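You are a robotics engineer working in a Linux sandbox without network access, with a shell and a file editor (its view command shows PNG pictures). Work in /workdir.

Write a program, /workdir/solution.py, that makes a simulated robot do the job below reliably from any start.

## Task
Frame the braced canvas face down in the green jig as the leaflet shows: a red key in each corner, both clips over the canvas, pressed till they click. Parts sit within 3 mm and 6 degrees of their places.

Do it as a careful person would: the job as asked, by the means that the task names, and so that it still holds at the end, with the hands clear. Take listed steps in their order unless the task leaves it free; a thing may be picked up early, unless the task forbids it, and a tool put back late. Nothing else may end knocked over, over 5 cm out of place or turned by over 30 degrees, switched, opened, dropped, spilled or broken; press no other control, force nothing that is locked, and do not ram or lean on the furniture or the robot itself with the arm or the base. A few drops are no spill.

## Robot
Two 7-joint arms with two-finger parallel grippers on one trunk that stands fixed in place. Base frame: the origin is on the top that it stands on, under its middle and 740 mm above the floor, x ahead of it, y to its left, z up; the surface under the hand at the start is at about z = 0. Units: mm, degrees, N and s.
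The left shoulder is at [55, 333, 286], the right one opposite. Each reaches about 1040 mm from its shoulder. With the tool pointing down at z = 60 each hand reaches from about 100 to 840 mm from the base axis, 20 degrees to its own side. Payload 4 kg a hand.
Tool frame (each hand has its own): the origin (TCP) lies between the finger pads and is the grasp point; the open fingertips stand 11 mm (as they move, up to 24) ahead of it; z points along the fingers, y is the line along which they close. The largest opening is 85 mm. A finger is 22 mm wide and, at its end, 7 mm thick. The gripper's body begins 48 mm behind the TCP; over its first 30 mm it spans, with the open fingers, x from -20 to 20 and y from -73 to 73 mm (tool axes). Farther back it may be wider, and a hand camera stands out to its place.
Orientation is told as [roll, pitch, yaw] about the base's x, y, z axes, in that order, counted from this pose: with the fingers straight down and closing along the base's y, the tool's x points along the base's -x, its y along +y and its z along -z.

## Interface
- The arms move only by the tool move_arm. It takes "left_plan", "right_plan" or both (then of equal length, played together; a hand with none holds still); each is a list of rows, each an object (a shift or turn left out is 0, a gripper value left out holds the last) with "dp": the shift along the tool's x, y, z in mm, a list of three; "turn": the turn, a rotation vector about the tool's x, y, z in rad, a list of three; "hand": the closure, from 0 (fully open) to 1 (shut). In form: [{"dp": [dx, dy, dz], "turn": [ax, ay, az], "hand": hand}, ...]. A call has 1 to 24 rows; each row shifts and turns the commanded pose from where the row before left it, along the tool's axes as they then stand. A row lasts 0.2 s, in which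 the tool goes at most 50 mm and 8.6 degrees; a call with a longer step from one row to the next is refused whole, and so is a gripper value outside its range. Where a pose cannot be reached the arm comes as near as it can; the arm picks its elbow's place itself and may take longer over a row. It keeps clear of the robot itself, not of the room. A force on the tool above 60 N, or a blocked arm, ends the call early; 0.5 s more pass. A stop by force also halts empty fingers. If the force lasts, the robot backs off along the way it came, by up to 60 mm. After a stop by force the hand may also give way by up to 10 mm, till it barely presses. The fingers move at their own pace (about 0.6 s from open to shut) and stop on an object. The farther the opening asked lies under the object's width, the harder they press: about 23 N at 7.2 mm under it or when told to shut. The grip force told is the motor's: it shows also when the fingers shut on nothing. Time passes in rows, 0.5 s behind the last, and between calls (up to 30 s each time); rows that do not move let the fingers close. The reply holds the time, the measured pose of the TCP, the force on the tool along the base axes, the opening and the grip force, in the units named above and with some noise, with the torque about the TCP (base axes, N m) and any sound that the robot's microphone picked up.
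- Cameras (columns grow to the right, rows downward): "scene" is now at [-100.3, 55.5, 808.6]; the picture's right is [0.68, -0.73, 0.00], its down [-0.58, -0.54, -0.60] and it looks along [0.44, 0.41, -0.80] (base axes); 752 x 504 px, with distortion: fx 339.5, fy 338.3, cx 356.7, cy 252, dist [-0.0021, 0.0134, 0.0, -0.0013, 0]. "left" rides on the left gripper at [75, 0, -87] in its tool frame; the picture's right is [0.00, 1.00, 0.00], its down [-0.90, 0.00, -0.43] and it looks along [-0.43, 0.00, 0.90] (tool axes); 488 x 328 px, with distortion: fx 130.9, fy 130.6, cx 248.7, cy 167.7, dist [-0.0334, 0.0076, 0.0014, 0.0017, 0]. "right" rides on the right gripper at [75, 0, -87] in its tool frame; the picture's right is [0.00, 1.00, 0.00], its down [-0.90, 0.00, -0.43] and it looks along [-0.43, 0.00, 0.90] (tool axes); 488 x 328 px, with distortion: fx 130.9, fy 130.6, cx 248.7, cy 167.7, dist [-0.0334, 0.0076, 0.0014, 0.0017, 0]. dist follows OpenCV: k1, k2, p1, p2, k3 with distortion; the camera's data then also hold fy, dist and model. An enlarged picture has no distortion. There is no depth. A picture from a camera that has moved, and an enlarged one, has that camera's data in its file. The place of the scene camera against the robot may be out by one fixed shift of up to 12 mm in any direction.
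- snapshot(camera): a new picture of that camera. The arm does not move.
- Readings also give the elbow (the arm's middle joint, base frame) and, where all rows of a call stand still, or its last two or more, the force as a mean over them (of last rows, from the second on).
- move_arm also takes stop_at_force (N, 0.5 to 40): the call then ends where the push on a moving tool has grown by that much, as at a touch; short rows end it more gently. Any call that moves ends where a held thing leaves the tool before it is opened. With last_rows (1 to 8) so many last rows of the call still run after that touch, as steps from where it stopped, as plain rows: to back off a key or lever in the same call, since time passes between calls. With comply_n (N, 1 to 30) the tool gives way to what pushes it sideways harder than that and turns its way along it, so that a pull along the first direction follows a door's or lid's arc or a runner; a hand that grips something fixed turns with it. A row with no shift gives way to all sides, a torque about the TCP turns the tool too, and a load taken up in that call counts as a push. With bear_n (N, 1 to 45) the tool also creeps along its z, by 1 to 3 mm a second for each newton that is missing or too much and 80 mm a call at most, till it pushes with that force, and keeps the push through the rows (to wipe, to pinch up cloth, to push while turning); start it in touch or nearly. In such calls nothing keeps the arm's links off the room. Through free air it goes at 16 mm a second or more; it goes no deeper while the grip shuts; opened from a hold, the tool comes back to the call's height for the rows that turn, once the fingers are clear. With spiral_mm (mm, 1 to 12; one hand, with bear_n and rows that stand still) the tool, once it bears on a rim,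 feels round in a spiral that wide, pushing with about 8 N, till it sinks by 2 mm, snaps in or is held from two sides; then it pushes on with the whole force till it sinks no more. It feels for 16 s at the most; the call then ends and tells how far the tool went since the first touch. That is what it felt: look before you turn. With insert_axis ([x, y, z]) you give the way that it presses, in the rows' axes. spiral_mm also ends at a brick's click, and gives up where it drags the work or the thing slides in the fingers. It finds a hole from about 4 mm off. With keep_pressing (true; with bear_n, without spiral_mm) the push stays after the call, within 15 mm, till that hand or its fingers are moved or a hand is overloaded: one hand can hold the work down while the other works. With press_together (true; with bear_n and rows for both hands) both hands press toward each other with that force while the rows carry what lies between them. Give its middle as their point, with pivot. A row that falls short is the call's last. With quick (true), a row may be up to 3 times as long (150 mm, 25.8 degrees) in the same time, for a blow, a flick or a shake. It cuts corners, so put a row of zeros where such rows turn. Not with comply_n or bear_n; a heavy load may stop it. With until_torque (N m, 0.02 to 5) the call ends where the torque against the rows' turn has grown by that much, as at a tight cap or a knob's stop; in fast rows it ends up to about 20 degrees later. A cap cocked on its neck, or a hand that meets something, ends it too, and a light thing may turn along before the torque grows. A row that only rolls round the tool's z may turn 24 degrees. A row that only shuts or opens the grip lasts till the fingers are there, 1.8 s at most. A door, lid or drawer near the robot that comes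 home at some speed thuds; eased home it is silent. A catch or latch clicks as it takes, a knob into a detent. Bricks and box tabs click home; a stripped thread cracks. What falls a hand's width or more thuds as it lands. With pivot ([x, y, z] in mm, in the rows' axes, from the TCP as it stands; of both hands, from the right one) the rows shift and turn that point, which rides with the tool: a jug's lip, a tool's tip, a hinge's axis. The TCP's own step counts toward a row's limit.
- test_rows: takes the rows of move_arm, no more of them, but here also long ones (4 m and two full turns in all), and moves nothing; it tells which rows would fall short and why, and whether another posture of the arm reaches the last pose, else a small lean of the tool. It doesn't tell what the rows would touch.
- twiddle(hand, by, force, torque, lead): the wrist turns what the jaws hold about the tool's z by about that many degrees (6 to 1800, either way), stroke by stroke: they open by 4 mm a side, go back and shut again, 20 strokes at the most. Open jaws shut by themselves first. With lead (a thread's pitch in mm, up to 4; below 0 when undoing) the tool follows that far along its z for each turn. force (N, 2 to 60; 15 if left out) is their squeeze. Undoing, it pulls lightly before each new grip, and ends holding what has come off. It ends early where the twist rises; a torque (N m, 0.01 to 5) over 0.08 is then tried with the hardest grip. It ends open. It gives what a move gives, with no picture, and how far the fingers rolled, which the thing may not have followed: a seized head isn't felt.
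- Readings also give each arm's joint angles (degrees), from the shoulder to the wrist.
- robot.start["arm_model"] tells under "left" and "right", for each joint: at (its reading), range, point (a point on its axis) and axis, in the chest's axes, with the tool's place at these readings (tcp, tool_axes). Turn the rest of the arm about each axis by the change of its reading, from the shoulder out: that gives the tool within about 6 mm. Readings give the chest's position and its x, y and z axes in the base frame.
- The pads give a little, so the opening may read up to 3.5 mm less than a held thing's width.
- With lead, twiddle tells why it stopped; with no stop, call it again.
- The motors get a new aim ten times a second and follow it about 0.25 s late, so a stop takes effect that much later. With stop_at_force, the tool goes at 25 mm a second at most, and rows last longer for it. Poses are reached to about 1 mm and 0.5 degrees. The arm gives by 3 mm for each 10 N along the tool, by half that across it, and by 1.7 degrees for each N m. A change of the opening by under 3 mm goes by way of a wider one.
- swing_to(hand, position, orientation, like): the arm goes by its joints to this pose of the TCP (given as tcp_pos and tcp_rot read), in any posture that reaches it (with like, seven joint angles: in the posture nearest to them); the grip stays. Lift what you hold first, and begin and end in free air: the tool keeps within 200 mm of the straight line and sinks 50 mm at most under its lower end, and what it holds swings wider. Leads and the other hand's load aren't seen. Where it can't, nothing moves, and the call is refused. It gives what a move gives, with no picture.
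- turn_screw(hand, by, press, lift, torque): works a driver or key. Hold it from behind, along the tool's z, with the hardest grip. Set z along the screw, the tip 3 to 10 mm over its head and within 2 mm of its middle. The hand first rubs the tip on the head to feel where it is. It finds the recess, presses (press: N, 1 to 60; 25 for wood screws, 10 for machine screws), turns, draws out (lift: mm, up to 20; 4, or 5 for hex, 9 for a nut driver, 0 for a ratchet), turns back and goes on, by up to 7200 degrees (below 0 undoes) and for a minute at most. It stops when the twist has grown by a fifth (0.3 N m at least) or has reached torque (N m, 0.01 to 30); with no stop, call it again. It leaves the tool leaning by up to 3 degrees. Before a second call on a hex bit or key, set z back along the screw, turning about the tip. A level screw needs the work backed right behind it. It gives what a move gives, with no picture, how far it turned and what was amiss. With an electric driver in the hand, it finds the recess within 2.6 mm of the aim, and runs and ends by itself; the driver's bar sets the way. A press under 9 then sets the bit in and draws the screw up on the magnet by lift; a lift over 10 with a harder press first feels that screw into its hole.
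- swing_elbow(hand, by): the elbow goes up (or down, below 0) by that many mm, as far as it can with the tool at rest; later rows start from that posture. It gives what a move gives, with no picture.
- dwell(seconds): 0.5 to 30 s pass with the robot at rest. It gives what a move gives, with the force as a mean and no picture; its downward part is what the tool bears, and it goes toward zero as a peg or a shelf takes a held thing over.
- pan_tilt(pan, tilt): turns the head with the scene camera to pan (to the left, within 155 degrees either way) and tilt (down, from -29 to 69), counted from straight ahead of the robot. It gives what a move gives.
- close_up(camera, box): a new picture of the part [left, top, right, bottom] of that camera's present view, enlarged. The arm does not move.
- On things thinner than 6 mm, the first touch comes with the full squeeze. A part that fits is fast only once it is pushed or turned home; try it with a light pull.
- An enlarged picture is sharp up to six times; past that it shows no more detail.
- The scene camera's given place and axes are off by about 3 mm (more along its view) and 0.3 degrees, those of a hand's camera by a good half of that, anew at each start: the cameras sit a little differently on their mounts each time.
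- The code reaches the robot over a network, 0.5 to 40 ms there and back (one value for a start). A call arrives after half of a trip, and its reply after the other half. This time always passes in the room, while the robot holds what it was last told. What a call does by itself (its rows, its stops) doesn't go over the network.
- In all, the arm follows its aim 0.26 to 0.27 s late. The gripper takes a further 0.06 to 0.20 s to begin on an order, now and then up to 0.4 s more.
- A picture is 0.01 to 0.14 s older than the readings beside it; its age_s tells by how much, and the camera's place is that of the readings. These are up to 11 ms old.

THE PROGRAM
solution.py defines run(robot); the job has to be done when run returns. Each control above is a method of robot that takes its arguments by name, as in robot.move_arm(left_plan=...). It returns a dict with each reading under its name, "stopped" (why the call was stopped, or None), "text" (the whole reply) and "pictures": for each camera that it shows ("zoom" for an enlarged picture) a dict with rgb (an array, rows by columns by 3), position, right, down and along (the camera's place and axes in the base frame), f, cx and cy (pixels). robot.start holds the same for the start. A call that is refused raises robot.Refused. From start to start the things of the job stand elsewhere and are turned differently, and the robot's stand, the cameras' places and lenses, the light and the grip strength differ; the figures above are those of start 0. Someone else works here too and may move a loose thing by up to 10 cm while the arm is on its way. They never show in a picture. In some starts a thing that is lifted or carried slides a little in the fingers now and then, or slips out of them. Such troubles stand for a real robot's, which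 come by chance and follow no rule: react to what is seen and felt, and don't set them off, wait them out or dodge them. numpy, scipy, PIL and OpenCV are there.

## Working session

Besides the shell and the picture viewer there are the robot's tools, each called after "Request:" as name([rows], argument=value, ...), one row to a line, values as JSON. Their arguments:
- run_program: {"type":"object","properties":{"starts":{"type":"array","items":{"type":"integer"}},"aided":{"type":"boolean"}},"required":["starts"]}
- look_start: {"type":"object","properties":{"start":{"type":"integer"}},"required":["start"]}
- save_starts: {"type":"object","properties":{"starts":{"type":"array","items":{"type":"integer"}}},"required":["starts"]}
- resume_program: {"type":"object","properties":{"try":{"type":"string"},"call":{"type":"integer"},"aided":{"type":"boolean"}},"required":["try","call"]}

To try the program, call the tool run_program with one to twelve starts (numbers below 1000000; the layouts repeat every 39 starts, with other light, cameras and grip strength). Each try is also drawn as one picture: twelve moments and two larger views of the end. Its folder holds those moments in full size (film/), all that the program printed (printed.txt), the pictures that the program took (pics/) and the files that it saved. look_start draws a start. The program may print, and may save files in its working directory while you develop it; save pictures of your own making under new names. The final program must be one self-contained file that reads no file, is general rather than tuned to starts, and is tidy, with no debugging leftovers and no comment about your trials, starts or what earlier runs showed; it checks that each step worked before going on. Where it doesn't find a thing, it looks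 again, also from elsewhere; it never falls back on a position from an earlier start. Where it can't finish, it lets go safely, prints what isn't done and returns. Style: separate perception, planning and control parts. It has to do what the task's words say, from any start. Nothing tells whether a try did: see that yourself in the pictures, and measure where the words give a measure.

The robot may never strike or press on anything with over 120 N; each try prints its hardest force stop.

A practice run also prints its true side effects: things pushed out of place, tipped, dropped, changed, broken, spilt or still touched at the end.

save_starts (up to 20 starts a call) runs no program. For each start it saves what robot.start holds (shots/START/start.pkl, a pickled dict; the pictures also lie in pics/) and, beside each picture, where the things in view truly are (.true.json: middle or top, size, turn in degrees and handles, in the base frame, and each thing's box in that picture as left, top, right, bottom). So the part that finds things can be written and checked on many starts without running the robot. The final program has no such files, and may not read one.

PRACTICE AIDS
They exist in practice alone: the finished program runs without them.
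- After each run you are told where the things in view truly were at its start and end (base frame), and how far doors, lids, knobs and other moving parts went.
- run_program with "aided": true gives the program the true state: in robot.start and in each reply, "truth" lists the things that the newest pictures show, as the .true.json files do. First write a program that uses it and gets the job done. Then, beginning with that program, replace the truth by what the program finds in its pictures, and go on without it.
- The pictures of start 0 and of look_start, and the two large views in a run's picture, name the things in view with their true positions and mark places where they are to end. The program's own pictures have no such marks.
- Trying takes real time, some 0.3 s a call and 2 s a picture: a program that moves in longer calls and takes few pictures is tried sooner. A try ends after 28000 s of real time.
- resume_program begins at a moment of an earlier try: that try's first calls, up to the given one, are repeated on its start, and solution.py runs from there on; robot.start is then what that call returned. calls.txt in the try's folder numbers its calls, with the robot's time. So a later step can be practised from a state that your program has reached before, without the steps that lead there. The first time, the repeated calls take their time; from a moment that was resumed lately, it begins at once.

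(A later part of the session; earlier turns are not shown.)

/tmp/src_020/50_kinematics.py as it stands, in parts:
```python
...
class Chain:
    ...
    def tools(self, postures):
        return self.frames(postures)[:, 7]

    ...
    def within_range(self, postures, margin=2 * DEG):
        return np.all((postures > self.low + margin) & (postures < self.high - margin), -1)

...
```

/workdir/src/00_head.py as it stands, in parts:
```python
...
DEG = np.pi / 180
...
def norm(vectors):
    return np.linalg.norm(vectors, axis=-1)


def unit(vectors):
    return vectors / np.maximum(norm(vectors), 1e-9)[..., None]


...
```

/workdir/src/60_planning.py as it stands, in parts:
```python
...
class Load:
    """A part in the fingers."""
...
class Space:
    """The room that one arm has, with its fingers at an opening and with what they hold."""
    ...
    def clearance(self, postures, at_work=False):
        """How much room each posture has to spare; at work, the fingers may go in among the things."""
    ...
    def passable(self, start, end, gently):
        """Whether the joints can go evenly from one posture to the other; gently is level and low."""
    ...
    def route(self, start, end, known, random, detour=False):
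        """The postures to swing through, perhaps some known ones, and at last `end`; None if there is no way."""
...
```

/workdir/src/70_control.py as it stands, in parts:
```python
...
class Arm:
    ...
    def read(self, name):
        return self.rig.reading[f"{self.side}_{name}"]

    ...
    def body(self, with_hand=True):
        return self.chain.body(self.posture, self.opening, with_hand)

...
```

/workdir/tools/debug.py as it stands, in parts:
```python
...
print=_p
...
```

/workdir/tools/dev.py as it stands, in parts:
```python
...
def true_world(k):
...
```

```bash
cd /workdir; cat src/77_mover.py
```

```text
# ======================================================================================
# Control, part 3: getting about, and keeping track of the table
# ======================================================================================

class Mover:
    """Takes one arm at a time where it is wanted, with the other one out of the way."""

    def __init__(self, rig, world):
        self.rig, self.world = rig, world
        self.planner = Planner(world, {arm.side: arm.chain for arm in rig.arms})
        self.resting = set()
        self.trails = {arm: [] for arm in rig.arms}     # the postures that each arm came through, the latest first

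    def starts(self):
        return {arm.side: (arm.posture, 1.0 if arm in self.resting else 0.0) for arm in self.rig.arms}

    def travel(self, arm, posture):
        self.resting.discard(arm)
        for tries_left in (2, 1, 0):
            space = Space(self.world, arm.chain, self.rig.other(arm).body(), arm.opening, arm.load)
            route = space.route(arm.posture, posture, self.trails[arm], self.planner.random, detour=tries_left < 2)
            if route is None:
                raise NoWay(f"the {arm.side} arm finds no free way")
            try:
                for waypoint in route:
                    self.trails[arm].insert(0, arm.posture)
                    arm.swing(waypoint)
                return
            except NoWay:
                if not tries_left:
                    raise

    def rest(self, arm):
        if arm not in self.resting:
            self.travel(arm, self.planner.rest(arm.side))
            self.resting.add(arm)

    def go(self, arm, posture):
        self.rest(self.rig.other(arm))
        self.travel(arm, posture)

    def go_to_see(self, points, distance, afresh=False):
        """Brings the handier arm's camera before some points, afresh from another side; gives that arm, if any."""
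        def is_new(side, posture):
            arm = self.rig.arm(side)
            return gap_between(arm.pose, arm.chain.tools(posture)[0])[1] > 50 * DEG

        options = []
        for side, (posture, first_cost) in self.starts().items():
            options += [(first_cost + cost, side, lookout)
                        for cost, lookout, _ in self.planner.lookouts(side, points, distance, posture)
                        if not afresh or is_new(side, lookout)][:2]
        for _, side, posture in sorted(options, key=lambda option: option[0]):
            try:
                self.go(self.rig.arm(side), posture)
                return self.rig.arm(side)
            except NoWay:
                continue
        return None


class Search:
    """One search of the table, till no part of some kinds is missing."""

    def __init__(self, world, kinds, points, fallen):
        self.world, self.kinds, self.points, self.fallen = world, set(kinds), points, fallen
        self.unseen = points
        self.views = {}         # of each camera; those of two cameras do not agree well enough to be used together
        self.doubts = []        # (kind, fit) that a look from elsewhere has to settle
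        self.settled = []

    def sweep(self, camera):
        """Looks at what the camera can see of the rest; tells whether the search is over."""
        world = self.world
        fresh, seen = camera.scan(self.unseen)
        points, self.unseen = self.unseen[seen], self.unseen[~seen]
        views = self.views[camera] = self.views.get(camera, []) + fresh
        for kind in filter(world.missing, SHAPES if fresh else ()):
            tried, looks = [], 0
            for shape, pose in candidates(world, kind, views, points, self.fallen and kind in self.kinds):
                if not world.missing(kind) or looks == 6:
                    break
                if world.has_room(shape, pose) and not is_among(kind, pose, self.settled):
                    fit = suggested(shape, pose, views, world.things(near=place_of(pose), within=shape.radius + 40))
                    if fit and not is_among(shape, fit.pose, tried):
                        tried.append((shape, fit))
                        looks += self.identify(camera, kind, fit)
        return not any(map(world.missing, self.kinds))

    def identify(self, camera, kind, first):
        """Adds a candidate to the world if a closer look bears it out; tells whether that look was in vain."""
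        world, shape, close = self.world, first.shape, []
        pose = world.settled(shape, first.pose) if first.pose[2, 3] else first.pose
        others = world.things(near=place_of(pose), within=shape.radius + 40)
        shapes = LIES[kind] if self.fallen else [shape]
        doubted = is_among(kind, pose, self.doubts)

        def new_part(views):
            fit = recognise(shapes, pose, views, others)
            real = (fit and is_telling(world, fit) and not is_mirage(world, fit, views)
                    and (not shape.small or has_colour(fit, views))
                    and world.has_room(fit.shape, fit.pose) and not world.has_twin(kind, fit.pose))
            return Part(kind, fit.shape, fit.pose) if real else None

        part = None if shape.small else new_part(self.views[camera])
        if part is None and not (camera.name == "scene" and doubted):
            close = camera.look_at(shape, pose, 10)
            part = new_part(close)
        if part:
            pushed = world.crowded_out(part.shape, part.pose)
            world.parts = [other for other in world.parts if other not in pushed] + [part]
            self.kinds.update(other.kind for other in pushed)
            return False
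        if close and shape.small and (camera.name != "scene" or not suggested(shape, pose, close, others)):
            self.settled.append((kind, first))
        elif not doubted and (close or not shape.small):
            self.doubts.append((kind, first))
        return bool(close)

    def spots(self):
        """Crowds of points for a hand's camera to look at: likely finds, then doubts and what is unseen in turn."""
        visited = []
        for turn in itertools.count():
            doubts = [(kind, fit) for kind, fit in self.doubts if self.world.missing(kind)
                      and self.world.has_room(fit.shape, fit.pose) and not is_among(kind, fit.pose, visited)]
            kind, fit = max(doubts, key=lambda doubt: doubt[1].score, default=(None, None))
            if fit and (fit.score > LIKELY_FIT or turn % 2 or not len(self.unseen)):
                visited.append((kind, fit))
                details = apply(fit.pose, [point for point, _ in fit.shape.details])
                self.unseen = np.vstack([self.unseen, self.points[cdist(self.points, details).min(1) < 60]])
                yield details
            elif not len(self.unseen):
                return
            else:
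                crowd = self.unseen[self.world.thickest(self.unseen, 130)]
                yield crowd
                left = cdist(self.unseen, crowd).min(1) == 0
                if left.sum() > 0.8 * len(crowd):
                    self.unseen = self.unseen[~left]


def is_among(name, pose, known):
    """Whether one of the known (name, fit) lies at about this pose."""
    def is_like(fit):
        offset = place_of(pose) - place_of(fit.pose)
        return (norm(offset[:2]) < 12 and abs(offset[2]) < 4
                and (fit.shape.small or fit.shape.gap_between(pose, fit.pose)[1] < 15 * DEG))
    return any(is_like(fit) for other, fit in known if other == name)


class Watcher:
    """Finds and measures things, and keeps the world up to date."""

    def __init__(self, rig, world, mover):
        self.rig, self.world, self.mover = rig, world, mover
        self.head = HeadCamera(rig, world)
        self.cameras = {arm: HandCamera(rig, world, arm) for arm in rig.arms}

    def survey_room(self):
        """Finds the jig, the leaflet and the borders of the table before any arm moves."""
        world, view = self.world, self.head.zoom()
        for pan in (0, 35, -35, None):
            guess = guess_jig(view)
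            jig = find_jig(guess, self.head.look([(place_of(guess), JIG.radius)]))
            if jig is not None:
                break
            if pan is None:
                raise Trouble("the jig is not in sight")
            view = self.head.turn(pan, 55)
        self.head.correction = rigid(-jig[2, 3] * UP)
        world.jig, view.pose = levelled(jig, 0), self.head.pose()
        world.leaflet = find_leaflet(world.jig, view)
        if world.leaflet is None:
            view = self.head.face(apply(world.jig, (0, 200, 0)))
            world.leaflet = find_leaflet(world.jig, view)
        if world.leaflet is None:
            raise Trouble("the leaflet is not in sight, so the arms cannot keep clear of it")
        view.occluders += world.leaflet_solids()
        for name, heading, nearest, farthest, along in BORDERS:
            distance = find_border(world.jig, [view], heading, nearest, farthest, along)
            if distance is None:
                other = self.head.face(apply(world.jig @ flat(0, 0, 0, heading), (nearest, 0, 0)))
                distance = find_border(world.jig, [view, other], heading, nearest, farthest, along) or nearest
            setattr(world, name, distance if name == "back" else -distance)

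    def calibrate(self, arm):
        """Finds how a hand's camera sits on its mount by looking at the jig from three sides."""
        world, camera = self.world, self.cameras[arm]
        points = [apply(world.jig, np.multiply(point, (0.6, 0.6, 1))) for point, _ in JIG.details]
        point = min(points, key=lambda point: abs(norm(point[:2] - arm.chain.shoulder[:2]) - 470))
        others = [solid for part in world.parts for solid in part.solids()]
        views, yaws, pose = [], [], world.jig
        for _ in range(3):
            lookouts = [(posture, yaw) for _, posture, yaw in self.mover.planner.lookouts(arm.side, point, 205, arm.posture)
                        if all(abs(wrap(yaw - used)) > 80 * DEG for used in yaws)]
            if not lookouts:
                break
            self.mover.go(arm, lookouts[0][0])
            yaws.append(lookouts[0][1])
            if not views:
                pose = locate(JIG, pose, [camera.zoom(camera.size / 2, 1.6)], 28, 3 * DEG, others).pose
            views += camera.look_at(JIG, pose)
        correction, fit = fit_mount(JIG, pose, views, others)
        if len(yaws) < 2 or fit.score < GOOD_FIT:
            raise Trouble(f"the {arm.side} hand's camera does not make out the jig")
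        camera.correction = camera.correction @ correction
        if not any(camera.calibrated for camera in self.cameras.values()):
            change = fit.pose @ inverse(world.jig)
            world.move_all(change)
            self.head.correction = change @ self.head.correction
        camera.calibrated = True

    def search(self, kinds, points, fallen=True, by_head=True):
        """Looks over these points of the table, from the head and then from the hands; tells whether that did."""
        world = self.world
        bare = np.all([body.distance(points + 5 * UP) > 5 for body in self.mover.planner.fixtures()], 0)
        search = Search(world, kinds, points[bare], fallen)
        if any(map(search.sweep, self.cameras_at_hand())):
            return True
        if by_head and len(search.unseen):
            self.head.face(search.unseen[world.thickest(search.unseen, 500)].mean(0))
            if search.sweep(self.head):
                return True
            for arm in self.rig.arms:
                self.mover.rest(arm)
            outside = search.unseen
            for _ in range(3):
                if search.sweep(self.head):
                    return True
                outlook = self.head.outlook()
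                outside = outside[~outlook.contains(outlook.project(outside), 4)]
                if len(outside) < 6:
                    break
                self.head.face(outside[world.thickest(outside, 500)].mean(0))
        self.calibrate_one()
        for spot in itertools.islice(search.spots(), 8 if by_head else 20):
            arm = self.mover.go_to_see(spot, 320)
            if arm and search.sweep(self.cameras[arm]):
                return True
        return False

    def calibrate_one(self):
        """The first hand's camera to be calibrated also tells where the jig is exactly."""
        def awkwardness(arm):
            return abs(norm(self.world.jig[:2, 3] - arm.chain.shoulder[:2]) - 430)
        if not any(camera.calibrated for camera in self.cameras.values()):
            self.calibrate(min(self.rig.arms, key=awkwardness))

    def cameras_at_hand(self):
        return [camera for arm, camera in self.cameras.items() if camera.calibrated and arm.pose[2, 3] < 300]

    def cameras_on(self, points):
        """Cameras that look at some points from one place after another."""
        yield from self.cameras_at_hand()
        for distance in (190, 260):
            arm = self.mover.go_to_see(points, distance, afresh=True)
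            yield from [self.cameras[arm]] if arm else []
        for arm in self.rig.arms:
            self.mover.rest(arm)
        self.head.face(points.mean(0))
        yield self.head

    def find(self, kind, near=None):
        """Searches about the spot where a part was lost, then the whole table, its places, and all from near by."""
        points = self.world.table_points()
        found = (near is not None and self.search([kind], points[norm(points[:, :2] - near[:2]) < 260])
                 or self.search([kind], points) or self.find_in_place(kind)
                 or self.search([kind], points, by_head=False))
        for part, place in itertools.product(self.world.loose(kind), self.world.open_places(kind)):
            if self.world.in_place(part, place):
                part.place = place
        return found

    def find_in_place(self, kind):
        """Looks whether missing parts have fallen right into their places."""
        for place in self.world.open_places(kind):
            part = Part(kind, SHAPES[kind], self.world.seat(kind, place), place)
            if self.world.missing(kind) and self.inspect(part):
                self.world.parts.append(replace(part, place=None))
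        return not self.world.missing(kind)

    def measure(self, camera, part):
        """Measures a part from where a camera is; tells whether it shows the part."""
        reach = 16.0 if part.rough else 6.0
        others = self.world.things(part, place_of(part.pose), part.shape.radius + 40)
        shapes = sorted(LIES[part.kind], key=lambda shape: shape is not part.shape)
        views = camera.look_at(part.shape, part.pose, reach - 6, middle=True)
        fit = recognise(shapes if part.place is None else shapes[:1], part.pose, views, others, reach)
        if fit is None or part.place is None and is_mirage(self.world, fit, views, part):
            return False
        part.shape, part.pose, part.rough = fit.shape, fit.pose, False
        return True

    def shows(self, camera, part):
        """Whether a camera shows a part where it should be."""
        if part.kind == "key" and part.place is not None:
            return shows_key(part.pose, camera.look_at(part.shape, part.pose))
        return self.measure(camera, part)

    def inspect(self, part):
        """Whether a part is to be seen where it should be, if need be from elsewhere."""
        details = apply(part.pose, [point for point, _ in part.shape.details])
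        return any(self.shows(camera, part) for camera in self.cameras_on(details))

    def measure_load(self, arm):
        """Measures the part in the fingers, if it is in sight; tells whether nothing speaks against its pose."""
        load, shape = arm.load, arm.load.part.shape
        views = self.cameras[arm].look_at(shape, arm.pose @ load.in_tool, middle=True)
        if not Fit.judged(shape, arm.pose @ load.in_tool, views).detail_scores:
            return True
        fit = fit_in_hand(load, arm.pose, views)
        plain = min([fit.score] + fit.detail_scores) > FAIR_FIT
        if plain:
            load.in_tool = inverse(arm.pose) @ fit.pose
        return plain

    def measure_frame(self, arm, corners=QUADRANTS):
        """Measures the mouldings in the jig at some corners; gives the pictures."""
        world, camera = self.world, self.cameras[arm]
        spots = [(apply(world.jig, (sx * (FRAME_HALF[0] - 20), sy * (FRAME_HALF[1] - 20), FRAME_TOP)), 40) for sx, sy in corners]
        views = camera.look(spots)
        held = arm.load.part.shape.solids_at(arm.pose @ arm.load.in_tool) if arm.load else []
        for part in world.fitted(*MOULDINGS):
            fit = refine(part.shape, part.pose, views, world.things(part) + held, slack=(1.0, 1.0, 0.002))
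            if fit.score > GOOD_FIT and fit.detail_scores:
                part.pose = fit.pose
        return views
```

```bash
cd /workdir; cat src/80_job.py; cat tools/build.sh tools/brief.sh
```

```text
# ======================================================================================
# Control, part 4: taking parts and putting them down
# ======================================================================================

class Hands:
    """What an arm does with a part once it hovers over the part or over where the part is to go."""

    def __init__(self, world):
        self.world = world

    def approach(self, arm, part, tool, beyond=0.0):
        """Comes down to a tool pose at a part; tells whether the fingers met something."""
        arm.line(shifted(tool, 35 * UP), rest=0)
        touched = arm.line(shifted(tool, -beyond * UP), step=5, touch=6, rest=2)
        part.rough = True
        return touched

    def pick(self, arm, part, grasp, goal):
        if self.approach(arm, part, part.pose @ grasp.tool):
            raise Trouble(f"the fingers came down on something at a {part.kind}")
        width = arm.grip()
        if not -4 < width - grasp.width < 2:
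            arm.open_to(grasp.opening)
            raise Trouble(f"the fingers closed to {width:.0f} mm at a {part.kind}")
        self.world.parts.remove(part)
        arm.load = Load(part, grasp, held_pose(part, grasp, arm.pose), goal)
        arm.rise(lift_from(part.pose))

    def drag(self, arm, part, touch, shift):
        """Draws a part over the table under the closed fingertips."""
        if not self.approach(arm, part, part.pose @ touch.tool, beyond=12):
            raise Trouble(f"the fingers found no {part.kind} to draw along")
        arm.line(shifted(arm.aim, shift), step=5, bear_n=4)
        part.pose, arm.aim = shifted(part.pose, shift), arm.pose
        arm.rise(lift_from(part.pose) - 5)

    def poise(self, arm, pose):
        """Brings the held part exactly to a pose in free air; tells whether the way there was free."""
        if arm.line(arm.tool_for(shifted(pose, 3 * UP)), step=5, touch=8):
            return False
        arm.trim(arm.tool_for(pose))
        return True

    def lower(self, arm, pose, touch, beyond=14.0):
        """Lowers the held part toward a pose and beyond, till it bears; gives how far above the pose it stays."""
        arm.line(arm.tool_for(shifted(pose, -beyond * UP)), step=1.6, touch=touch, rest=2)
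        return (arm.pose @ arm.load.in_tool)[2, 3] - pose[2, 3]

    def let_go(self, arm, pose, place=None):
        part = arm.load.part
        if is_on_edge(part, pose):
            arm.trim(arm.pose)
            arm.sweep(sweep_from(pose), arm.opening + 6)
        else:
            arm.open_to(arm.opening + RELEASE_PLAY)
        part.pose, part.place, part.rough = pose, place, place is None
        self.world.parts.append(part)
        arm.load = None

    def set_down(self, arm, pose):
        if not arm.line(arm.tool_for(shifted(pose, 12 * UP)), step=5, touch=5):
            self.lower(arm, pose, 6, pose[2, 3] + 14)
        self.let_go(arm, pose)
        arm.rise(lift_from(pose))

    def insert(self, arm, seat):
        """Sets the held part into its place; tells whether it went in."""
        ways = {"long moulding": self.insert_long, "short moulding": self.insert_short, "key": self.insert_key,
                "canvas": self.insert_canvas, "clip": self.insert_clip}
        return ways[arm.load.part.kind](arm, seat)

    def insert_long(self, arm, seat):
        seat = seat @ flat(0, -0.3)
        return self.poise(arm, shifted(seat, (BLOCK_HEIGHT + 2) * UP)) and self.lower(arm, seat, 14) < 3

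    def insert_short(self, arm, seat):
        """Comes in from outside just over the jig's blocks, so that the mitres find each other."""
        seat = seat @ flat(0, -0.3)
        over = shifted(seat, (BLOCK_HEIGHT + 2.5) * UP)
        outside = over @ flat(0, -5)
        if not self.poise(arm, shifted(outside, 9 * UP)) or self.lower(arm, outside, 6, 0) > 3:
            return False
        arm.trim(arm.tool_for(over))
        return self.lower(arm, seat, 14) < 3

    def insert_key(self, arm, seat):
        """Takes a key into its pockets till the fingertips meet the frame."""
        tips = apply(arm.tool_for(seat), gripper_skin(round(arm.opening)))[:, 2].min()
        end = shifted(seat, (FRAME_TOP - tips) * UP)
        return self.poise(arm, shifted(seat, (POCKET_DEPTH + 1.5) * UP)) and self.lower(arm, end, 10, 5) < 1.8

    def insert_canvas(self, arm, seat):
        """If the canvas catches on the frame, the hand feels around for the opening."""
        depth = MOULDING_HEIGHT - LIP_HEIGHT
        if not self.poise(arm, shifted(seat, (depth + 1.5) * UP)):
            return False
        return self.lower(arm, seat, 7) < 3 or self.feel_in(arm, seat, 8) < 3

    def insert_clip(self, arm, seat):
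        arm.heard_click = False
        if not self.poise(arm, shifted(seat, (PIN_HEIGHT + 1.5) * UP)):
            return False
        return self.lower(arm, seat, 12) < 2 or arm.heard_click

    def feel_in(self, arm, seat, force):
        """Bears down on the held part and feels round till it sinks; gives how far above its place it stays."""
        arm.spiral(force, 4)
        return (arm.pose @ arm.load.in_tool)[2, 3] - seat[2, 3]

    def press(self, arm, point, force):
        """Presses down on a point with the closed fingertips; gives how far above it they stay."""
        tool = shifted(pads_over(rigid(turn=turn_of(arm.aim)), 0, 0, 0.5), point)
        arm.line(shifted(arm.aim, max(tool[2, 3] + 16 - arm.aim[2, 3], 0) * UP))
        arm.grip()
        arm.line(shifted(tool, 13 * UP), rest=0)
        arm.line(shifted(tool, -(force / 3 + 2) * UP), step=2.5, touch=force, rest=2)
        return arm.pose[2, 3] - tool[2, 3]

    def press_home(self, arm, part):
        """Presses a key down flush, or a clip till it clicks; gives by how much it still stands proud."""
        top, proud = apply(part.pose, GRIPS[part.shape].top * UP), 0.0
        for force in {"key": (8, 25, 38), "clip": (25, 38)}.get(part.kind, ()):
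            if part.kind == "clip" and arm.heard_click:
                return 0.0
            proud = self.press(arm, top, force)
            if proud < PROUD:
                break
        return proud


# ======================================================================================
# The job
# ======================================================================================

PROUD = 2.0         # how far over its place a key or clip may stay
MOST_PARTS = 20     # counting those that have to be fitted again
MOST_STEPS = 50     # for one part
MOST_SETBACKS = 14


class Job:
    def __init__(self, robot):
        self.rig, self.world = Rig(robot), World()
        self.mover = Mover(self.rig, self.world)
        self.planner = self.mover.planner
        self.watcher = Watcher(self.rig, self.world, self.mover)
        self.hands = Hands(self.world)
        self.lost = None            # the kind of a part that is to be sought, and the spot where it was last
        self.in_doubt = False       # whether the mouldings may have been pushed about

    def work(self):
        self.watcher.survey_room()
        self.persist(self.take_stock)
        for _ in range(MOST_PARTS):
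            self.persist(self.advance)
            if not self.world.next_kind():
                self.persist(self.review)
            if not self.world.next_kind():
                return

    def persist(self, step):
        """Repeats a step till it tells that it is done, making good what goes wrong on the way."""
        setbacks = 0
        for _ in range(MOST_STEPS):
            try:
                self.recover()
                if step():
                    return
            except Trouble as trouble:
                setbacks += 1
                if setbacks > MOST_SETBACKS or isinstance(trouble, Hopeless):
                    raise
                print(f"Setback: {trouble}")
        raise Trouble("the work makes no headway")

    def recover(self):
        """Takes note of a part that has slipped out, and lifts the hands clear of the things."""
        for arm in self.rig.arms:
            if arm.load and not arm.holds():
                self.lost, arm.load = (arm.load.part.kind, place_of(arm.pose)), None
            if arm.pose[2, 3] < HOVER:
                arm.aim = arm.pose
                arm.rise(HOVER + 25 - arm.pose[2, 3])

    def take_stock(self):
        self.watcher.search(PLACES, self.world.table_points(), fallen=False)
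        self.watcher.calibrate_one()
        return True

    def advance(self):
        """Does the next thing toward fitting one more part; tells whether that is done."""
        kind = self.world.next_kind()
        holder = next((arm for arm in self.rig.arms if arm.load), None)
        if holder:
            return self.deliver(holder)
        if self.lost:
            lost, self.lost = self.lost, None
            self.watcher.find(*lost)
        elif self.in_doubt and not self.world.fitted("key"):
            self.review()
        elif kind and self.world.loose(kind):
            self.fetch(kind)
        elif kind and not self.watcher.find(kind) and not self.world.loose(kind):
            raise Hopeless(f"a {kind} is nowhere to be seen")
        return kind is None

    def forget(self, part):
        self.world.parts.remove(part)
        self.lost = part.kind, place_of(part.pose)

    def choose(self, kind):
        """The next transfer. Parts that have gone astray come first, as they may be in the way."""
        parts, starts = self.world.loose(kind), self.mover.starts()
        for group in [[part] for part in parts if part.astray] + [[part for part in parts if not part.astray]]:
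            transfer = group and self.planner.transfer(group, starts)
            if transfer:
                return transfer
        unsure = next((part for part in parts if part.rough), None)
        if unsure is None:
            raise Hopeless(f"no {kind} can be brought to its place")
        if not self.watcher.inspect(unsure):
            self.forget(unsure)
        raise Trouble(f"a {kind} cannot be taken where it seemed to lie")

    def fetch(self, kind):
        """Takes up a part, unless a look from above it calls for a new plan."""
        transfer = self.choose(kind)
        arm, part, grasp = self.rig.arm(transfer.side), transfer.part, transfer.grasp
        camera, shape, planned = self.watcher.cameras[arm], part.shape, part.pose
        if not camera.calibrated:
            self.watcher.calibrate(arm)
            return
        part.wear += 0.3
        self.mover.go(arm, transfer.posture)
        arm.open_to(max(grasp.opening, 30))
        for other in self.world.parts:
            if other is not part and other.rough:
                if finger_room(planned @ grasp.tool, grasp.opening, other.solids()) < 15:
                    self.watcher.measure(camera, other)
        hidden = not camera.has_in_sight(shape, planned)
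        if hidden and part.rough and self.watcher.inspect(part):
            return
        if part.rough if hidden else not self.watcher.measure(camera, part):
            self.forget(part)
            raise Trouble(f"a {kind} is not where it was seen")
        distance, angle = gap_between(planned, part.pose)
        if part.shape is shape and distance < 20 and angle < 12 * DEG:
            if self.planner.fingers_fit(part, part.pose, grasp.tool, grasp.opening):
                self.take(arm, transfer, planned)

    def take(self, arm, transfer, planned):
        part, grasp, goal = transfer.part, transfer.grasp, transfer.goal
        arm.open_to(grasp.opening)
        if grasp.width:
            self.hands.pick(arm, part, grasp, goal)
        else:
            self.hands.drag(arm, part, grasp, (place_of(goal.pose) - place_of(planned)) * (1, 1, 0))

    def deliver(self, arm):
        """Brings the held part to its place or to a free spot; tells whether it is in its place."""
        load, part = arm.load, arm.load.part
        choice = self.planner.delivery(arm.side, load, arm.posture)
        if choice is None:
            raise Hopeless(f"there is nowhere to put the {part.kind}")
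        load.goal, posture = choice
        try:
            self.mover.go(arm, posture)
        except NoWay:
            load.goal = None
            raise
        known = self.watcher.measure_load(arm)
        if load.goal.place is None:
            self.hands.set_down(arm, load.goal.pose)
            if part.pose[2, 3] > 0:     # it was turned up, and has fallen the rest of the way
                self.forget(part)
            return False
        if not known and part.wear < 1:     # after some tries, touch has to tell
            load.tries = 0
            raise Trouble(f"the {part.kind} does not sit in the fingers as it should")
        self.fit_in(arm, part, load.goal)
        return True

    def seat_for(self, arm, kind, goal):
        """The place of the held part, after a fresh look at the mouldings that it goes onto."""
        if kind in ("key", "clip"):
            x, y, _ = place_of(PLACES[kind][goal.place])
            self.watcher.measure_frame(arm, [(sx, sy) for sx, sy in QUADRANTS if sx * x >= -1 and sy * y > 0])
        seat = self.world.seat(kind, goal.place)
        return seat @ flat(0, 0, 0, np.pi * round(yaw_of(inverse(seat) @ goal.pose) / np.pi))

    def fit_in(self, arm, part, goal):
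        hover, seat = arm.aim, self.seat_for(arm, part.kind, goal)
        arm.load.tries -= 1
        if not self.hands.insert(arm, seat):
            self.in_doubt = True
            arm.rise(hover[2, 3] - arm.aim[2, 3])
            raise Trouble(f"a {part.kind} did not go into its place")
        self.in_doubt = False
        self.hands.let_go(arm, seat, goal.place)
        proud = self.hands.press_home(arm, part)
        arm.rise(hover[2, 3] - arm.aim[2, 3])
        if proud >= PROUD:
            part.pose, part.place, part.rough = shifted(seat, proud * UP), None, True
            raise Trouble(f"a {part.kind} stands {proud:.0f} mm proud of its place")
        self.check(part)
        if part.kind == "key" and not self.world.open_places("key"):
            self.mover.go_to_see(place_of(self.world.jig), 230)
            for camera in self.watcher.cameras_at_hand():
                self.watcher.measure_frame(camera.arm)

    def check(self, part):
        """Looks at a part that was fitted. If it is not in its place, it counts as lost or loose again."""
        if not self.watcher.inspect(part):
            self.forget(part)
            raise Trouble(f"a {part.kind} is not in its place")
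        if not self.world.in_place(part, part.place):
            part.place = None
            raise Trouble(f"a {part.kind} sits too far off its place")

    def review(self):
        """Looks over all that was fitted, but for mouldings that keys hold together."""
        self.mover.go_to_see(place_of(self.world.jig), 280)
        kinds = ("key", "canvas", "clip") if self.world.fitted("key") else PLACES
        for part in self.world.fitted(*kinds):
            self.check(part)
        self.in_doubt = False
        return True

    def wind_up(self):
        """Puts down what is still held, takes the hands clear, and tells what is not done."""
        for arm in self.rig.arms if self.world.back else ():
            try:
                self.recover()
                if arm.load:
                    arm.load.tries, arm.load.goal = 0, None
                    self.deliver(arm)
                self.mover.rest(arm)
            except Trouble as trouble:
                print(f"The {arm.side} arm stays where it is: {trouble}")
        left = [f"{len(self.world.open_places(kind))} x {kind}" for kind in PLACES if self.world.open_places(kind)]
        print(f"Not fitted: {', '.join(left)}" if left else "The frame is finished.")


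def run(robot):
    job = Job(robot)
    try:
        job.work()
    except Trouble as trouble:
        print(f"Giving up: {trouble}")
    job.wind_up()
#!/bin/bash
# usage: build.sh [final | "python prelude" [hookfile]]
cd /workdir
if [ "$1" = final ]; then cat src/*.py > solution.py; else (cat src/*.py; echo "$1"; cat tools/debug.py; [ -n "$2" ] && cat "$2") > solution.py; fi
python3 -c "import ast;ast.parse(open('solution.py').read())" && python3 -m pyflakes solution.py 2>/dev/null | head
#!/bin/bash
# brief.sh run-prefix : the unusual events of each try
for d in /workdir/runs/$1*; do echo "== ${d##*/}"; grep "Setback\|STOPPED\|NOW\|hook\|other lie\|heard: th\|-> None\|Giving\|Not fit\|Trace\|FOUND False\|REFUSED\|spiral\|None [0-9.]*s" $d/trace.txt | grep -v "Setback: stopped" | sed 's/moulding/m/g; s/ open .*//; s/; the commanded.*one//; s/; the commanded pose[^[]*//; s/\.[0-9] / /g; s/\.[0-9]|/|/g' | cut -c1-150; done
```

```bash
cd /workdir; cat tools/plan_all.py; cat tools/stress.py; (timeout 550 python3 tools/plan_all.py 0 1 2 3 4 5 6 7 8 9 > /tmp/pa0.txt 2>&1 &) ; timeout 550 python3 tools/plan_all.py 10 11 12 13 14 15 16 17 18 19 > /tmp/pa1.txt 2>&1; sleep 5; wc /tmp/pa0.txt /tmp/pa1.txt; grep -c "NONE\|NO PLAN" /tmp/pa0.txt /tmp/pa1.txt; head -c 1500 /tmp/pa0.txt
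```

```text
exec(open('/workdir/tools/dev.py').read())
for k in map(int,sys.argv[1:]):
    w,C,q=true_world(k); P=Planner(w,C); out=[]; t00=time.time()
    print('layout',k,'jig',w.jig[:2,3].round(),round(yaw_of(w.jig)/DEG),len(w.parts))
    def go(side,end,load=None,opening=50):
        o='left' if side=='right' else 'right'; t0=time.time()
        r=Space(w,C[side],C[o].body(q[o]),opening,load).route(q[side],end,[],P.random)
        if r is None: pickle.dump((k,side,q[side],end,q[o],opening,[(p.kind,p.pose,p.place) for p in w.parts],load and (w.parts.index(load.part),load.in_tool)),open('/tmp/none_%d_%d.pkl'%(k,len(w.fitted(*PLACES))),'wb'))
        T=0 if r is None else sum(np.abs(a-b).max() for a,b in zip([q[side]]+r,r))/DEG/20
        q[side]=end; return ('NONE' if r is None else '%d/%.0fs'%(len(r),T))+('[%.1f]'%(time.time()-t0) if time.time()-t0>1 else '')
    print('  park',[ (go(s,P.rest(s)),round(q[s][0]/DEG)) for s in C]); cur=None
    for kind in PLACES:
        n=0
        while w.loose(kind) and n<8:
            n+=1; t0=time.time()
            tr=P.transfer(w.loose(kind),{s:(q[s],0 if s==cur else 1) for s in C}); t1=time.time()-t0
            if tr is None: print('  ',kind,'NO PLAN',[p.pose[:2,3].round() for p in w.loose(kind)],w.open_places(kind),'%.1f'%t1); break
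            pk=go(cur,P.rest(cur)) if cur not in (None,tr.side) else ''
            cur=tr.side; a=go(cur,tr.posture); load=Load(tr.part,tr.grasp,inverse(tr.grasp.tool),tr.goal)
            g,put=P.delivery(cur,load,q[cur]); b=go(cur,put,load,tr.grasp.width) if tr.grasp.width else 'DRAG'
            lean=np.degrees(np.arccos(-tr.grasp.tool[2,2]))
            if tr.grasp.cost>3 or g.place is None or 'NONE' in a+b+pk or '[' in a+b+pk or t1>8 :
                print('  ',kind,tr.part.pose[:2,3].round(),cur,'->',g.place,g.pose[:2,3].round(),'lean %.0f gc %.1f cost %.1f'%(lean,tr.grasp.cost,tr.cost),pk,a,b,'t %.1f'%t1)
            tr.part.pose=g.pose; tr.part.place=g.place
    print('  total %.0f s'%(time.time()-t00))
exec(open('/workdir/tools/dev.py').read())
import os
if not os.path.exists('/tmp/worlds.pkl'):
    out=[]
    for k in range(20):
        w,C,q=true_world(k); out.append((w.jig,w.leaflet,[(p.kind,inverse(w.jig)@p.pose) for p in w.parts],C,q))
    pickle.dump(out,open('/tmp/worlds.pkl','wb'))
WS=pickle.load(open('/tmp/worlds.pkl','rb'))
POOL={kind:[P for W in WS for k,P in W[2] if k==kind or (SHAPES[kind].small and SHAPES[k].small)] for kind in PLACES}
def synth(seed):
    r=np.random.default_rng(seed); jig,leaf,_,C,q=WS[r.integers(20)]
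    w=World(); w.jig,w.leaflet=jig,leaf; w.left,w.back,w.front=-600,445,-375
    fix=[Balls.along((x,y,0),(x,y,30),46) for x,y in ((60,330),(60,-330),(0,0))]+w.leaflet_solids()
    for kind in PLACES:
        while w.missing(kind):
            sh=SHAPES[kind]; P=POOL[kind][r.integers(len(POOL[kind]))]
            P=jig@shifted(P,(*r.normal(0,25 if sh.small else 12,2),0))@flat(0,0,0,r.uniform(-np.pi,np.pi) if sh.small else r.normal(0,0.06))
            pts=apply(P,sh.skin); loc=apply(inverse(jig),pts)
            if loc[:,0].min()<-585 or min(b.distance(pts).min() for b in w.things())<5 or min(b.distance(pts).min() for b in fix)<14: continue
            w.parts.append(Part(kind,sh,P))
    return w,C,{k:v.copy() for k,v in q.items()}
def play(w,C,q,tag,verbose=False):
    P=Planner(w,C); notes=[]; bad=False
    def go(side,end,load=None,opening=50):
        o='left' if side=='right' else 'right'
        r=Space(w,C[side],C[o].body(q[o]),opening,load).route(q[side],end,[],P.random)
        q[side]=end; return r is not None
    for s in C: go(s,P.rest(s))
    cur=None
    for kind in PLACES:
        n=0
        while w.loose(kind):
            n+=1; t0=time.time()
            tr=P.transfer(w.loose(kind),{s:(q[s],0 if s==cur else 1) for s in C}); t1=time.time()-t0
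            if tr is None or n>12:
                notes.append('FAIL %s %s %s open %s'%('loop' if tr else 'noplan',kind,[(*p.pose[:2,3].round().astype(int).tolist(),round(yaw_of(p.pose)/DEG)) for p in w.loose(kind)],w.open_places(kind)))
                pickle.dump((w.jig,w.leaflet,[(p.kind,p.pose,p.place) for p in w.parts],C,q),open('/tmp/fail_%s_%s.pkl'%(tag,kind[:4]),'wb'))
                for p,i in zip(w.loose(kind),w.open_places(kind)): p.pose,p.place=w.nominal(kind,i),i
                break
            ok=[go(cur,P.rest(cur)) if cur not in (None,tr.side) else True]
            cur=tr.side; ok.append(go(cur,tr.posture)); load=Load(tr.part,tr.grasp,inverse(tr.grasp.tool),tr.goal); g=tr.goal
            if tr.grasp.width:
                w.parts.remove(tr.part); g,put=P.delivery(cur,load,q[cur]); ok.append(go(cur,put,load,tr.grasp.width)); w.parts.append(tr.part)
            else: notes.append('drag %s'%kind[:4])
            if not all(ok): notes.append('NOROUTE %s %s %s %s'%(kind,cur,tr.part.pose[:2,3].round(),ok))
            if t1>30: notes.append('slow %s %.0f'%(kind[:4],t1))
            if verbose: print(kind,cur,tr.part.pose[:2,3].round(),'->',g.place,g.pose[:2,3].round(),'w %.0f lean %.0f gc %.1f'%(tr.grasp.width,np.degrees(np.arcsin(tr.grasp.tool[2,0])),tr.grasp.cost),ok,'%.0fs'%t1)
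            tr.part.pose=g.pose; tr.part.place=g.place; tr.part.wear+=0.3
    return notes
if __name__=='__main__' and len(sys.argv)>2 and sys.argv[1].isdigit():
    for seed in range(int(sys.argv[1]),int(sys.argv[2])):
        w,C,q=synth(seed); t0=time.time()
        try: notes=play(w,C,q,seed)
        except Exception as e: notes=['CRASH %r'%e]
        print(seed,w.jig[:2,3].round(),'%.0fs'%(time.time()-t0),*notes,sep=' | ',flush=True)
  44  422 2072 /tmp/pa0.txt
  46  426 2215 /tmp/pa1.txt
  90  848 4287 total
/tmp/pa0.txt:2
/tmp/pa1.txt:0
layout 0 jig [295. 400.] -90 11
  park [('1/5s', -40), ('1/7s', 40)]
   long moulding [500. 827.] left -> 1 [376. 400.] lean 0 gc 0.0 cost 2.3  1/3s 2/6s[1.1] t 1.1
   key [522. 615.] left -> None [400. 100.] lean 12 gc 3.2 cost 5.1  1/3s 2/5s t 2.5
  total 20 s
layout 1 jig [ 295. -100.] -90 11
  park [('1/7s', 5), ('1/7s', 40)]
  total 22 s
layout 2 jig [295. 300.] -90 11
  park [('1/4s', -40), ('1/7s', 40)]
   long moulding [311. 497.] left -> 0 [214. 300.] lean 36 gc 3.7 cost 5.6  1/2s 1/3s t 2.0
   clip [480. 586.] left -> None [360.   0.] lean 0 gc 0.5 cost 2.5  2/2s 3/3s t 7.1
  total 26 s
layout 3 jig [295.   0.] -90 11
  park [('1/7s', -25), ('1/7s', 40)]
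   short moulding [ 380. -173.] left -> None [ 120. -140.] lean 0 gc 5.0 cost 5.6  1/3s 1/1s t 17.5
   key [ 60. 405.] left -> None [  9. 384.] lean 60 gc 5.0 cost 7.9  NONE[6.2] DRAG t 12.9
   key [  9. 384.] left -> 3 [ 213. -107.] lean 36 gc 3.7 cost 9.3  5/23s[1.2] NONE[2.7] t 0.6
  total 56 s
layout 4 jig [347. 217.] -135 11
  park [('1/7s', -40), ('1/6s', 40)]
  total 14 s
layout 5 jig [295. 300.] -90 11
  park [('1/4s', -40), ('1/7s', 40)]
   long moulding [365. 484.] left -> None [ 80. 160.] lean 12 gc 3.0 cost 6.8  2/10s 2/5s t 4.9
   clip [ 70. 430.] left -> 0 [216. 300.] lean 36 gc 3.7 cost 7.2  2/8s 1/4s t 0.9
  total 23 s
layout 6 jig [245. 350.] -90 11
  park [('1/4s', -40), ('1/7s', 40)]
   long moulding [275. 674.] left -> 0 [164. 350.] lean 36 gc 4.5 cost 7.2  1/4s 1/2s t 4.3
   key [ 48. 792.] left
```

```bash
cd /workdir; cat /tmp/pa0.txt | tail -n +20 | grep -v "park\|total"; grep -v "park\|total" /tmp/pa1.txt; sed 's/^for k in map/SWING_SLACK=0.0\nfor k in map/' tools/plan_all.py > /tmp/pa_ns.py; timeout 300 python3 /tmp/pa_ns.py 3; head -20 tools/dev.py
```

```text
layout 4 jig [347. 217.] -135 11
layout 5 jig [295. 300.] -90 11
   long moulding [365. 484.] left -> None [ 80. 160.] lean 12 gc 3.0 cost 6.8  2/10s 2/5s t 4.9
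   clip [ 70. 430.] left -> 0 [216. 300.] lean 36 gc 3.7 cost 7.2  2/8s 1/4s t 0.9
layout 6 jig [245. 350.] -90 11
   long moulding [275. 674.] left -> 0 [164. 350.] lean 36 gc 4.5 cost 7.2  1/4s 1/2s t 4.3
   key [ 48. 792.] left -> 2 [163. 457.] lean 36 gc 3.7 cost 6.8  2/11s 1/1s t 1.8
   key [ 62. 703.] left -> None [390.  50.] lean 0 gc 0.0 cost 1.4  2/4s 2/7s t 2.9
   clip [  3. 639.] left -> 0 [166. 350.] lean 36 gc 4.0 cost 8.3  2/9s 2/4s t 2.5
layout 7 jig [ 295. -100.] -90 11
layout 8 jig [ 295. -100.] -90 11
   key [319.  55.] right -> None [360. 120.] lean 12 gc 4.7 cost 5.8  1/2s 1/3s t 5.1
layout 9 jig [ 295. -100.] -90 11
/workdir/tools/plan_all.py:21: RuntimeWarning: invalid value encountered in arccos
  lean=np.degrees(np.arccos(-tr.grasp.tool[2,2]))
layout 10 jig [295.   0.] -90 11
   long moulding [339. 531.] left -> None [339. 501.] lean 12 gc 1.0 cost 3.1 1/8s 2/5s DRAG t 12.6
   key [289. 159.] right -> None [ 360. -220.] lean 36 gc 7.7 cost 11.3  1/10s 2/4s t 10.1
layout 11 jig [ 295. -100.] -90 11
   key [214. 377.] right -> None [360. 120.] lean 12 gc 3.2 cost 4.3  1/4s 1/2s t 3.0
layout 12 jig [295. 300.] -90 11
   long moulding [224. 488.] left -> 0 [214. 300.] lean 36 gc 3.7 cost 5.6  1/2s 1/3s t 1.0
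layout 13 jig [295.   0.] -90 11
   clip [101. 257.] right -> 1 [374.   0.] lean 24 gc 3.0 cost 6.0 2/4s 1/5s 1/2s t 1.9
layout 14 jig [295. 400.] -90 11
   clip [ 33. 473.] left -> None [400. 620.] lean 24 gc 2.3 cost 4.1  1/5s 1/3s t 6.8
layout 15 jig [295. 300.] -90 11
   long moulding [195. 515.] left -> 0 [214. 300.] lean 36 gc 3.7 cost 5.6  1/2s 1/4s t 1.2
   short moulding [ 99. 107.] right -> None [360.   0.] lean 0 gc 0.0 cost 1.9 2/4s 1/4s 1/1s t 7.3
   clip [287. 723.] left -> 0 [216. 300.] lean 24 gc 3.0 cost 4.6  1/2s 1/4s t 2.2
layout 16 jig [295. 400.] -90 11
   key [ 65. 455.] left -> 3 [213. 293.] lean 36 gc 3.7 cost 6.3  1/5s 1/5s t 0.3
layout 17 jig [295. -50.] -90 11
   key [79. 35.] left -> 3 [ 213. -157.] lean 12 gc 3.2 cost 5.8 1/3s 2/4s 1/3s t 1.8
layout 18 jig [347. 217.] -135 11
   canvas [ 103. -139.] left -> 0 [347. 217.] lean 0 gc 0.0 cost 0.9  1/3s 2/3s[1.5] t 1.4
layout 19 jig [ 295. -100.] -90 11
   key [193. 400.] right -> None [360. 120.] lean 24 gc 4.5 cost 7.9  1/6s 1/6s t 10.4
   key [280.  60.] right -> None [400. 120.] lean 36 gc 8.2 cost 10.2  1/4s 1/2s t 7.3
layout 3 jig [295.   0.] -90 11
  park [('1/7s', -25), ('1/7s', 40)]
   short moulding [ 380. -173.] left -> None [ 120. -140.] lean 0 gc 5.0 cost 5.6  1/3s 1/1s t 17.3
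   key [ 60. 405.] left -> None [  9. 384.] lean 60 gc 5.0 cost 7.9  NONE[6.8] DRAG t 14.2
   key [  9. 384.] left -> 3 [ 213. -107.] lean 36 gc 3.7 cost 9.3  5/22s NONE[3.9] t 0.6
  total 63 s
import glob, pickle, json, time, sys
for f in sorted(glob.glob('/workdir/src/*.py')):
    exec(compile(open(f).read(), f, 'exec'))
np.set_printoptions(suppress=True,precision=2,linewidth=200)
def overlay(view, items, sc=2, gain=1.0):
    im=np.clip(view.rgb[:,:,::-1]*gain,0,255).astype(np.uint8)
    im=cv2.resize(im,None,fx=sc,fy=sc,interpolation=cv2.INTER_CUBIC)
    for shape,pose in items:
        e=EdgePoints(shape,pose,view,spacing=5)
        for p in e.pixels: cv2.circle(im,tuple(np.round((p+0.5)*sc-0.5).astype(int).tolist()),0 if sc<2 else 1,(255,255,0),-1)
    return im
def sheet(ims,cols,name='view/a.png'):
    h=max(i.shape[0] for i in ims); w=max(i.shape[1] for i in ims)
    ims=[cv2.copyMakeBorder(i,0,h-i.shape[0],0,w-i.shape[1],cv2.BORDER_CONSTANT) for i in ims]
    while len(ims)%cols: ims.append(ims[0]*0)
    cv2.imwrite('/workdir/'+name,np.vstack([np.hstack(ims[i:i+cols]) for i in range(0,len(ims),cols)]))
def tool_of(e):
    T=np.eye(4); T[:3,:3]=e['R']; T[:3,3]=e['p']; return T
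KIND={'long frame moulding':'long moulding','short frame moulding':'short moulding','butterfly key':'key','braced canvas':'canvas','canvas clip':'clip'}
def truth_pose(t):
```

```bash
cd /workdir; ls /tmp/none_*; cat > /tmp/t1.py <<'E'
exec(open('/workdir/tools/dev.py').read())
import glob
for f in sorted(glob.glob('/tmp/none_3_*.pkl')):
    k,side,q0,q1,qo,op,parts,ld=pickle.load(open(f,'rb'))
    w,C,q=true_world(k)
    for p,(kind,pose,place) in zip(w.parts,parts): p.pose,p.place=pose,place
    o='left' if side=='right' else 'right'
    load=None
    if ld: load=Load(w.parts[ld[0]],None,ld[1],None)
    S=Space(w,C[side],C[o].body(qo),op,load)
    print(f,side,(q0/DEG).round(),(q1/DEG).round(),S.clearance(np.array([q0,q1])),C[side].tools(np.array([q0,q1]))[:,:3,3].round(), w.left, w.back)
    for seed in range(5):
        t0=time.time(); r=S.route(q0,q1,[],np.random.default_rng(seed)); print(seed,None if r is None else len(r),'%.1f'%(time.time()-t0))
E
timeout 300 python3 /tmp/t1.py; grep -n "key" runs/018_start3/trace.txt | head -30
```

```text
/tmp/none_3_7.pkl
/tmp/none_3_7.pkl left [-148.   28.  -15.  139.    5.   50.  -10.] [ 26.  41. -30. 111. -32.  34. -68.] [ 2.89 24.  ] [[   4.  389.  106.]
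 [ 219. -102.  110.]] -600 445
0 None 4.1
1 None 2.0
2 None 2.4
3 None 2.8
4 None 2.5
7:[   3| 11]   rec key OK (132.9 90.4 0.0|-15.3) d (-3.0 -0.6 0.0|1.9) 0.61:0.61/35 [9]
8:[   3| 12]   rec key OK (294.5 408.6 0.0|65.0) d (-0.4 0.5 0.0|-3.7) 0.77:0.77/37 [10]
15:[  76| 40]   rec key OK (60.5 405.6 0.0|47.0) d (0.7 -0.3 0.0|-5.7) 0.84:0.84/32 [31]
16:[  76| 41]   rec key OK (265.5 489.2 0.0|47.1) d (0.2 -0.6 0.0|10.0) 0.79:0.79/30 [32]
81:[ 336|188] PLAN key right (135.7 88.2 0.0|-15.1) -> 1 (377.0 107.9 18.5|-44.9) lean 0 gc 0.5 open 31 cost 1.1 3.5s
82:[ 343|191]   rec key OK (135.1 87.7 0.0|-15.3) d (-0.4 -0.6 0.0|-0.2) 0.77:0.77/58 [81]
84:[ 352|197]   inhand key 0.77:0.77/37 (-0.3 0.0 0.3|-0.1 -1.1 0.1) [82]
88:[ 366|209] Setback: a key has not gone down into its pockets
117:[ 581|313] PLAN key left (296.3 406.8 0.0|65.2) -> 2 (213.3 107.9 18.5|45.2) lean 12 gc 0.7 open 40 cost 2.7 1.9s
119:[ 610|330] PLAN key left (296.3 406.8 0.0|65.2) -> 1 (377.1 107.6 18.5|-45.0) lean 12 gc 0.7 open 40 cost 1.7 1.5s
120:[ 617|333]   rec key OK (297.5 408.3 0.0|65.2) d (1.9 -0.6 0.0|0.0) 0.81:0.81/44 [151]
122:[ 627|339]   inhand key 0.84:0.84/40 (0.2 0.1 0.3|0.1 -1.1 -0.1) [152]
125:[ 632|344] Setback: a key did not go into its place
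126:[ 633|346]   inhand key 0.81:0.81/41 (0.3 0.1 0.0|0.1 -0.1 -0.0) [154]
129:[ 638|351] Setback: a key did not go into its place
130:[ 642|353]   inhand key 0.92:0.92/40 (-0.3 -0.1 -0.0|-0.0 -0.1 -0.0) [156]
132:[ 651|357] PLAN key left (123.5 -143.8 0.0|-89.9) -> 3 (213.3 -106.4 18.5|-44.7) lean 0 gc 0.0 open 40 cost 0.7 1.4s
133:[ 656|360]   rec key OK (124.1 -143.6 0.0|-89.8) d (-0.2 0.6 0.0|0.1) 0.86:0.86/59 [157]
135:[ 665|366]   inhand key 0.81:0.81/41 (0.1 0.2 0.5|0.1 -1.3 -0.1) [158]
139:[ 679|378] FITTED key 3 (-1.1 -0.6 0.0|0.1) 160
140:[ 679|378] PLAN key left (265.5 489.2 0.0|47.1) -> 1 (376.6 107.2 18.5|-45.0) lean 12 gc 0.7 open 40 cost 2.1 1.3s
141:[ 686|382]   rec key OK (266.0 489.1 0.0|46.6) d (0.3 -0.4 0.0|-0.5) 0.84:0.84/44 [161]
143:[ 696|388]   inhand key 0.79:0.79/42 (0.0 0.4 0.2|-0.0 -1.1 0.2) [162]
146:[ 702|394] Setback: a key did not go into its place
147:[ 703|396]   inhand key 0.84:0.84/41 (-0.1 -0.1 -0.0|-0.1 -0.2 0.1) [164]
150:[ 709|402] Setback: a key did not go into its place
151:[ 713|404]   inhand key 0.91:0.91/41 (-0.1 -0.2 -0.0|-0.1 0.0 -0.0) [166]
153:[ 722|408] PLAN key left (123.5 -143.8 0.0|-89.9) -> 1 (376.5 107.0 18.5|-45.0) lean 0 gc 0.0 open 40 cost 0.8 1.0s
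154:[ 725|411]   rec key OK (124.4 -143.8 0.0|-89.9) d (-0.0 0.9 0.0|0.0) 0.87:0.87/60 [167]
156:[ 735|417]   inhand key 0.68:0.68/42 (-0.0 0.1 0.4|-0.0 -1.2 0.1) [168]
```

```bash
cd /workdir; cat > /tmp/t2.py <<'E'
exec(open('/workdir/tools/dev.py').read())
import glob
def explore(self, start, end, random):
    trees = [[start]], [[end]]
    for turn in range(3000):
        own, other = trees[turn % 2], trees[1 - turn % 2]
        target = start + random.uniform() * (end - start) + random.normal(0, 0.9, 7)
        way = min(own, key=lambda way: norm(way[-1] - target))
        step = way[-1] + random.uniform(0.1, 0.8) * unit(target - way[-1])
        if self.chain.within_range(step, 4*DEG) and self.clearance(step)[0] > 0 and self.passable(way[-1], step, False):
            own.append(way + [step])
            back = min(other, key=lambda way: norm(way[-1] - step))
            if self.passable(step, back[-1], False):
                way = (own[-1] + back[::-1])[::1 - 2 * (turn % 2)]
                return way, turn
    return None, turn
def shorten(self, way):
    if len(way) == 1: return []
    i = max(i for i in range(1, len(way)) if i == 1 or self.passable(way[0], way[i], False))
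    return [way[i]] + shorten(self, way[i:])
for f in sorted(glob.glob('/tmp/none_3_*.pkl')):
    k,side,q0,q1,qo,op,parts,ld=pickle.load(open(f,'rb'))
    w,C,q=true_world(k)
    for p,(kind,pose,place) in zip(w.parts,parts): p.pose,p.place=pose,place
    o='left' if side=='right' else 'right'
    load=None
    if ld: load=Load(w.parts[ld[0]],None,ld[1],None)
    S=Space(w,C[side],C[o].body(qo),op,load)
    print((C[side].low/DEG).round(),(C[side].high/DEG).round())
    for seed in range(8):
        t0=time.time(); r,n=explore(S,q0,q1,np.random.default_rng(seed)); 
        s=shorten(S,r) if r else None
        print(seed,n,None if r is None else (len(r),len(s),round(sum(np.abs(a-b).max() for a,b in zip([q0]+s,s))/DEG/20)),'%.1f'%(time.time()-t0))
        if s and seed<2: print((np.array(s)/DEG).round(), C[side].tools(np.array(s))[:,:3,3].round())
E
timeout 500 python3 /tmp/t2.py
```

```text
[-175. -126. -175.    2. -175. -117. -175.] [175. 126. 175. 145. 175. 117. 175.]
0 550 (18, 4, 10) 2.2
[[-138.    0.  -10.  138.   17.   72.  -29.]
 [-100.   -1.  -29.  140.  -12.   55.  -56.]
 [  -3.   22.  -73.  121.  -25.   62.  -76.]
 [  26.   41.  -30.  111.  -32.   34.  -68.]] [[ -45.  330.  212.]
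 [ 150.  429.  172.]
 [  25.   50.  275.]
 [ 219. -102.  110.]]
1 376 (23, 3, 11) 1.3
[[-118.  -22.   13.  126.   36.   79.  -88.]
 [ -45.   -7.   -3.  128.  -23.   85.  -91.]
 [  26.   41.  -30.  111.  -32.   34.  -68.]] [[-176.  329.  334.]
 [ 211.  305.  285.]
 [ 219. -102.  110.]]
2 848 (22, 4, 11) 2.7
3 323 (14, 4, 10) 1.1
4 661 (21, 5, 14) 2.1
5 630 (32, 3, 11) 2.2
6 590 (29, 4, 11) 2.2
7 419 (23, 4, 12) 1.4
```

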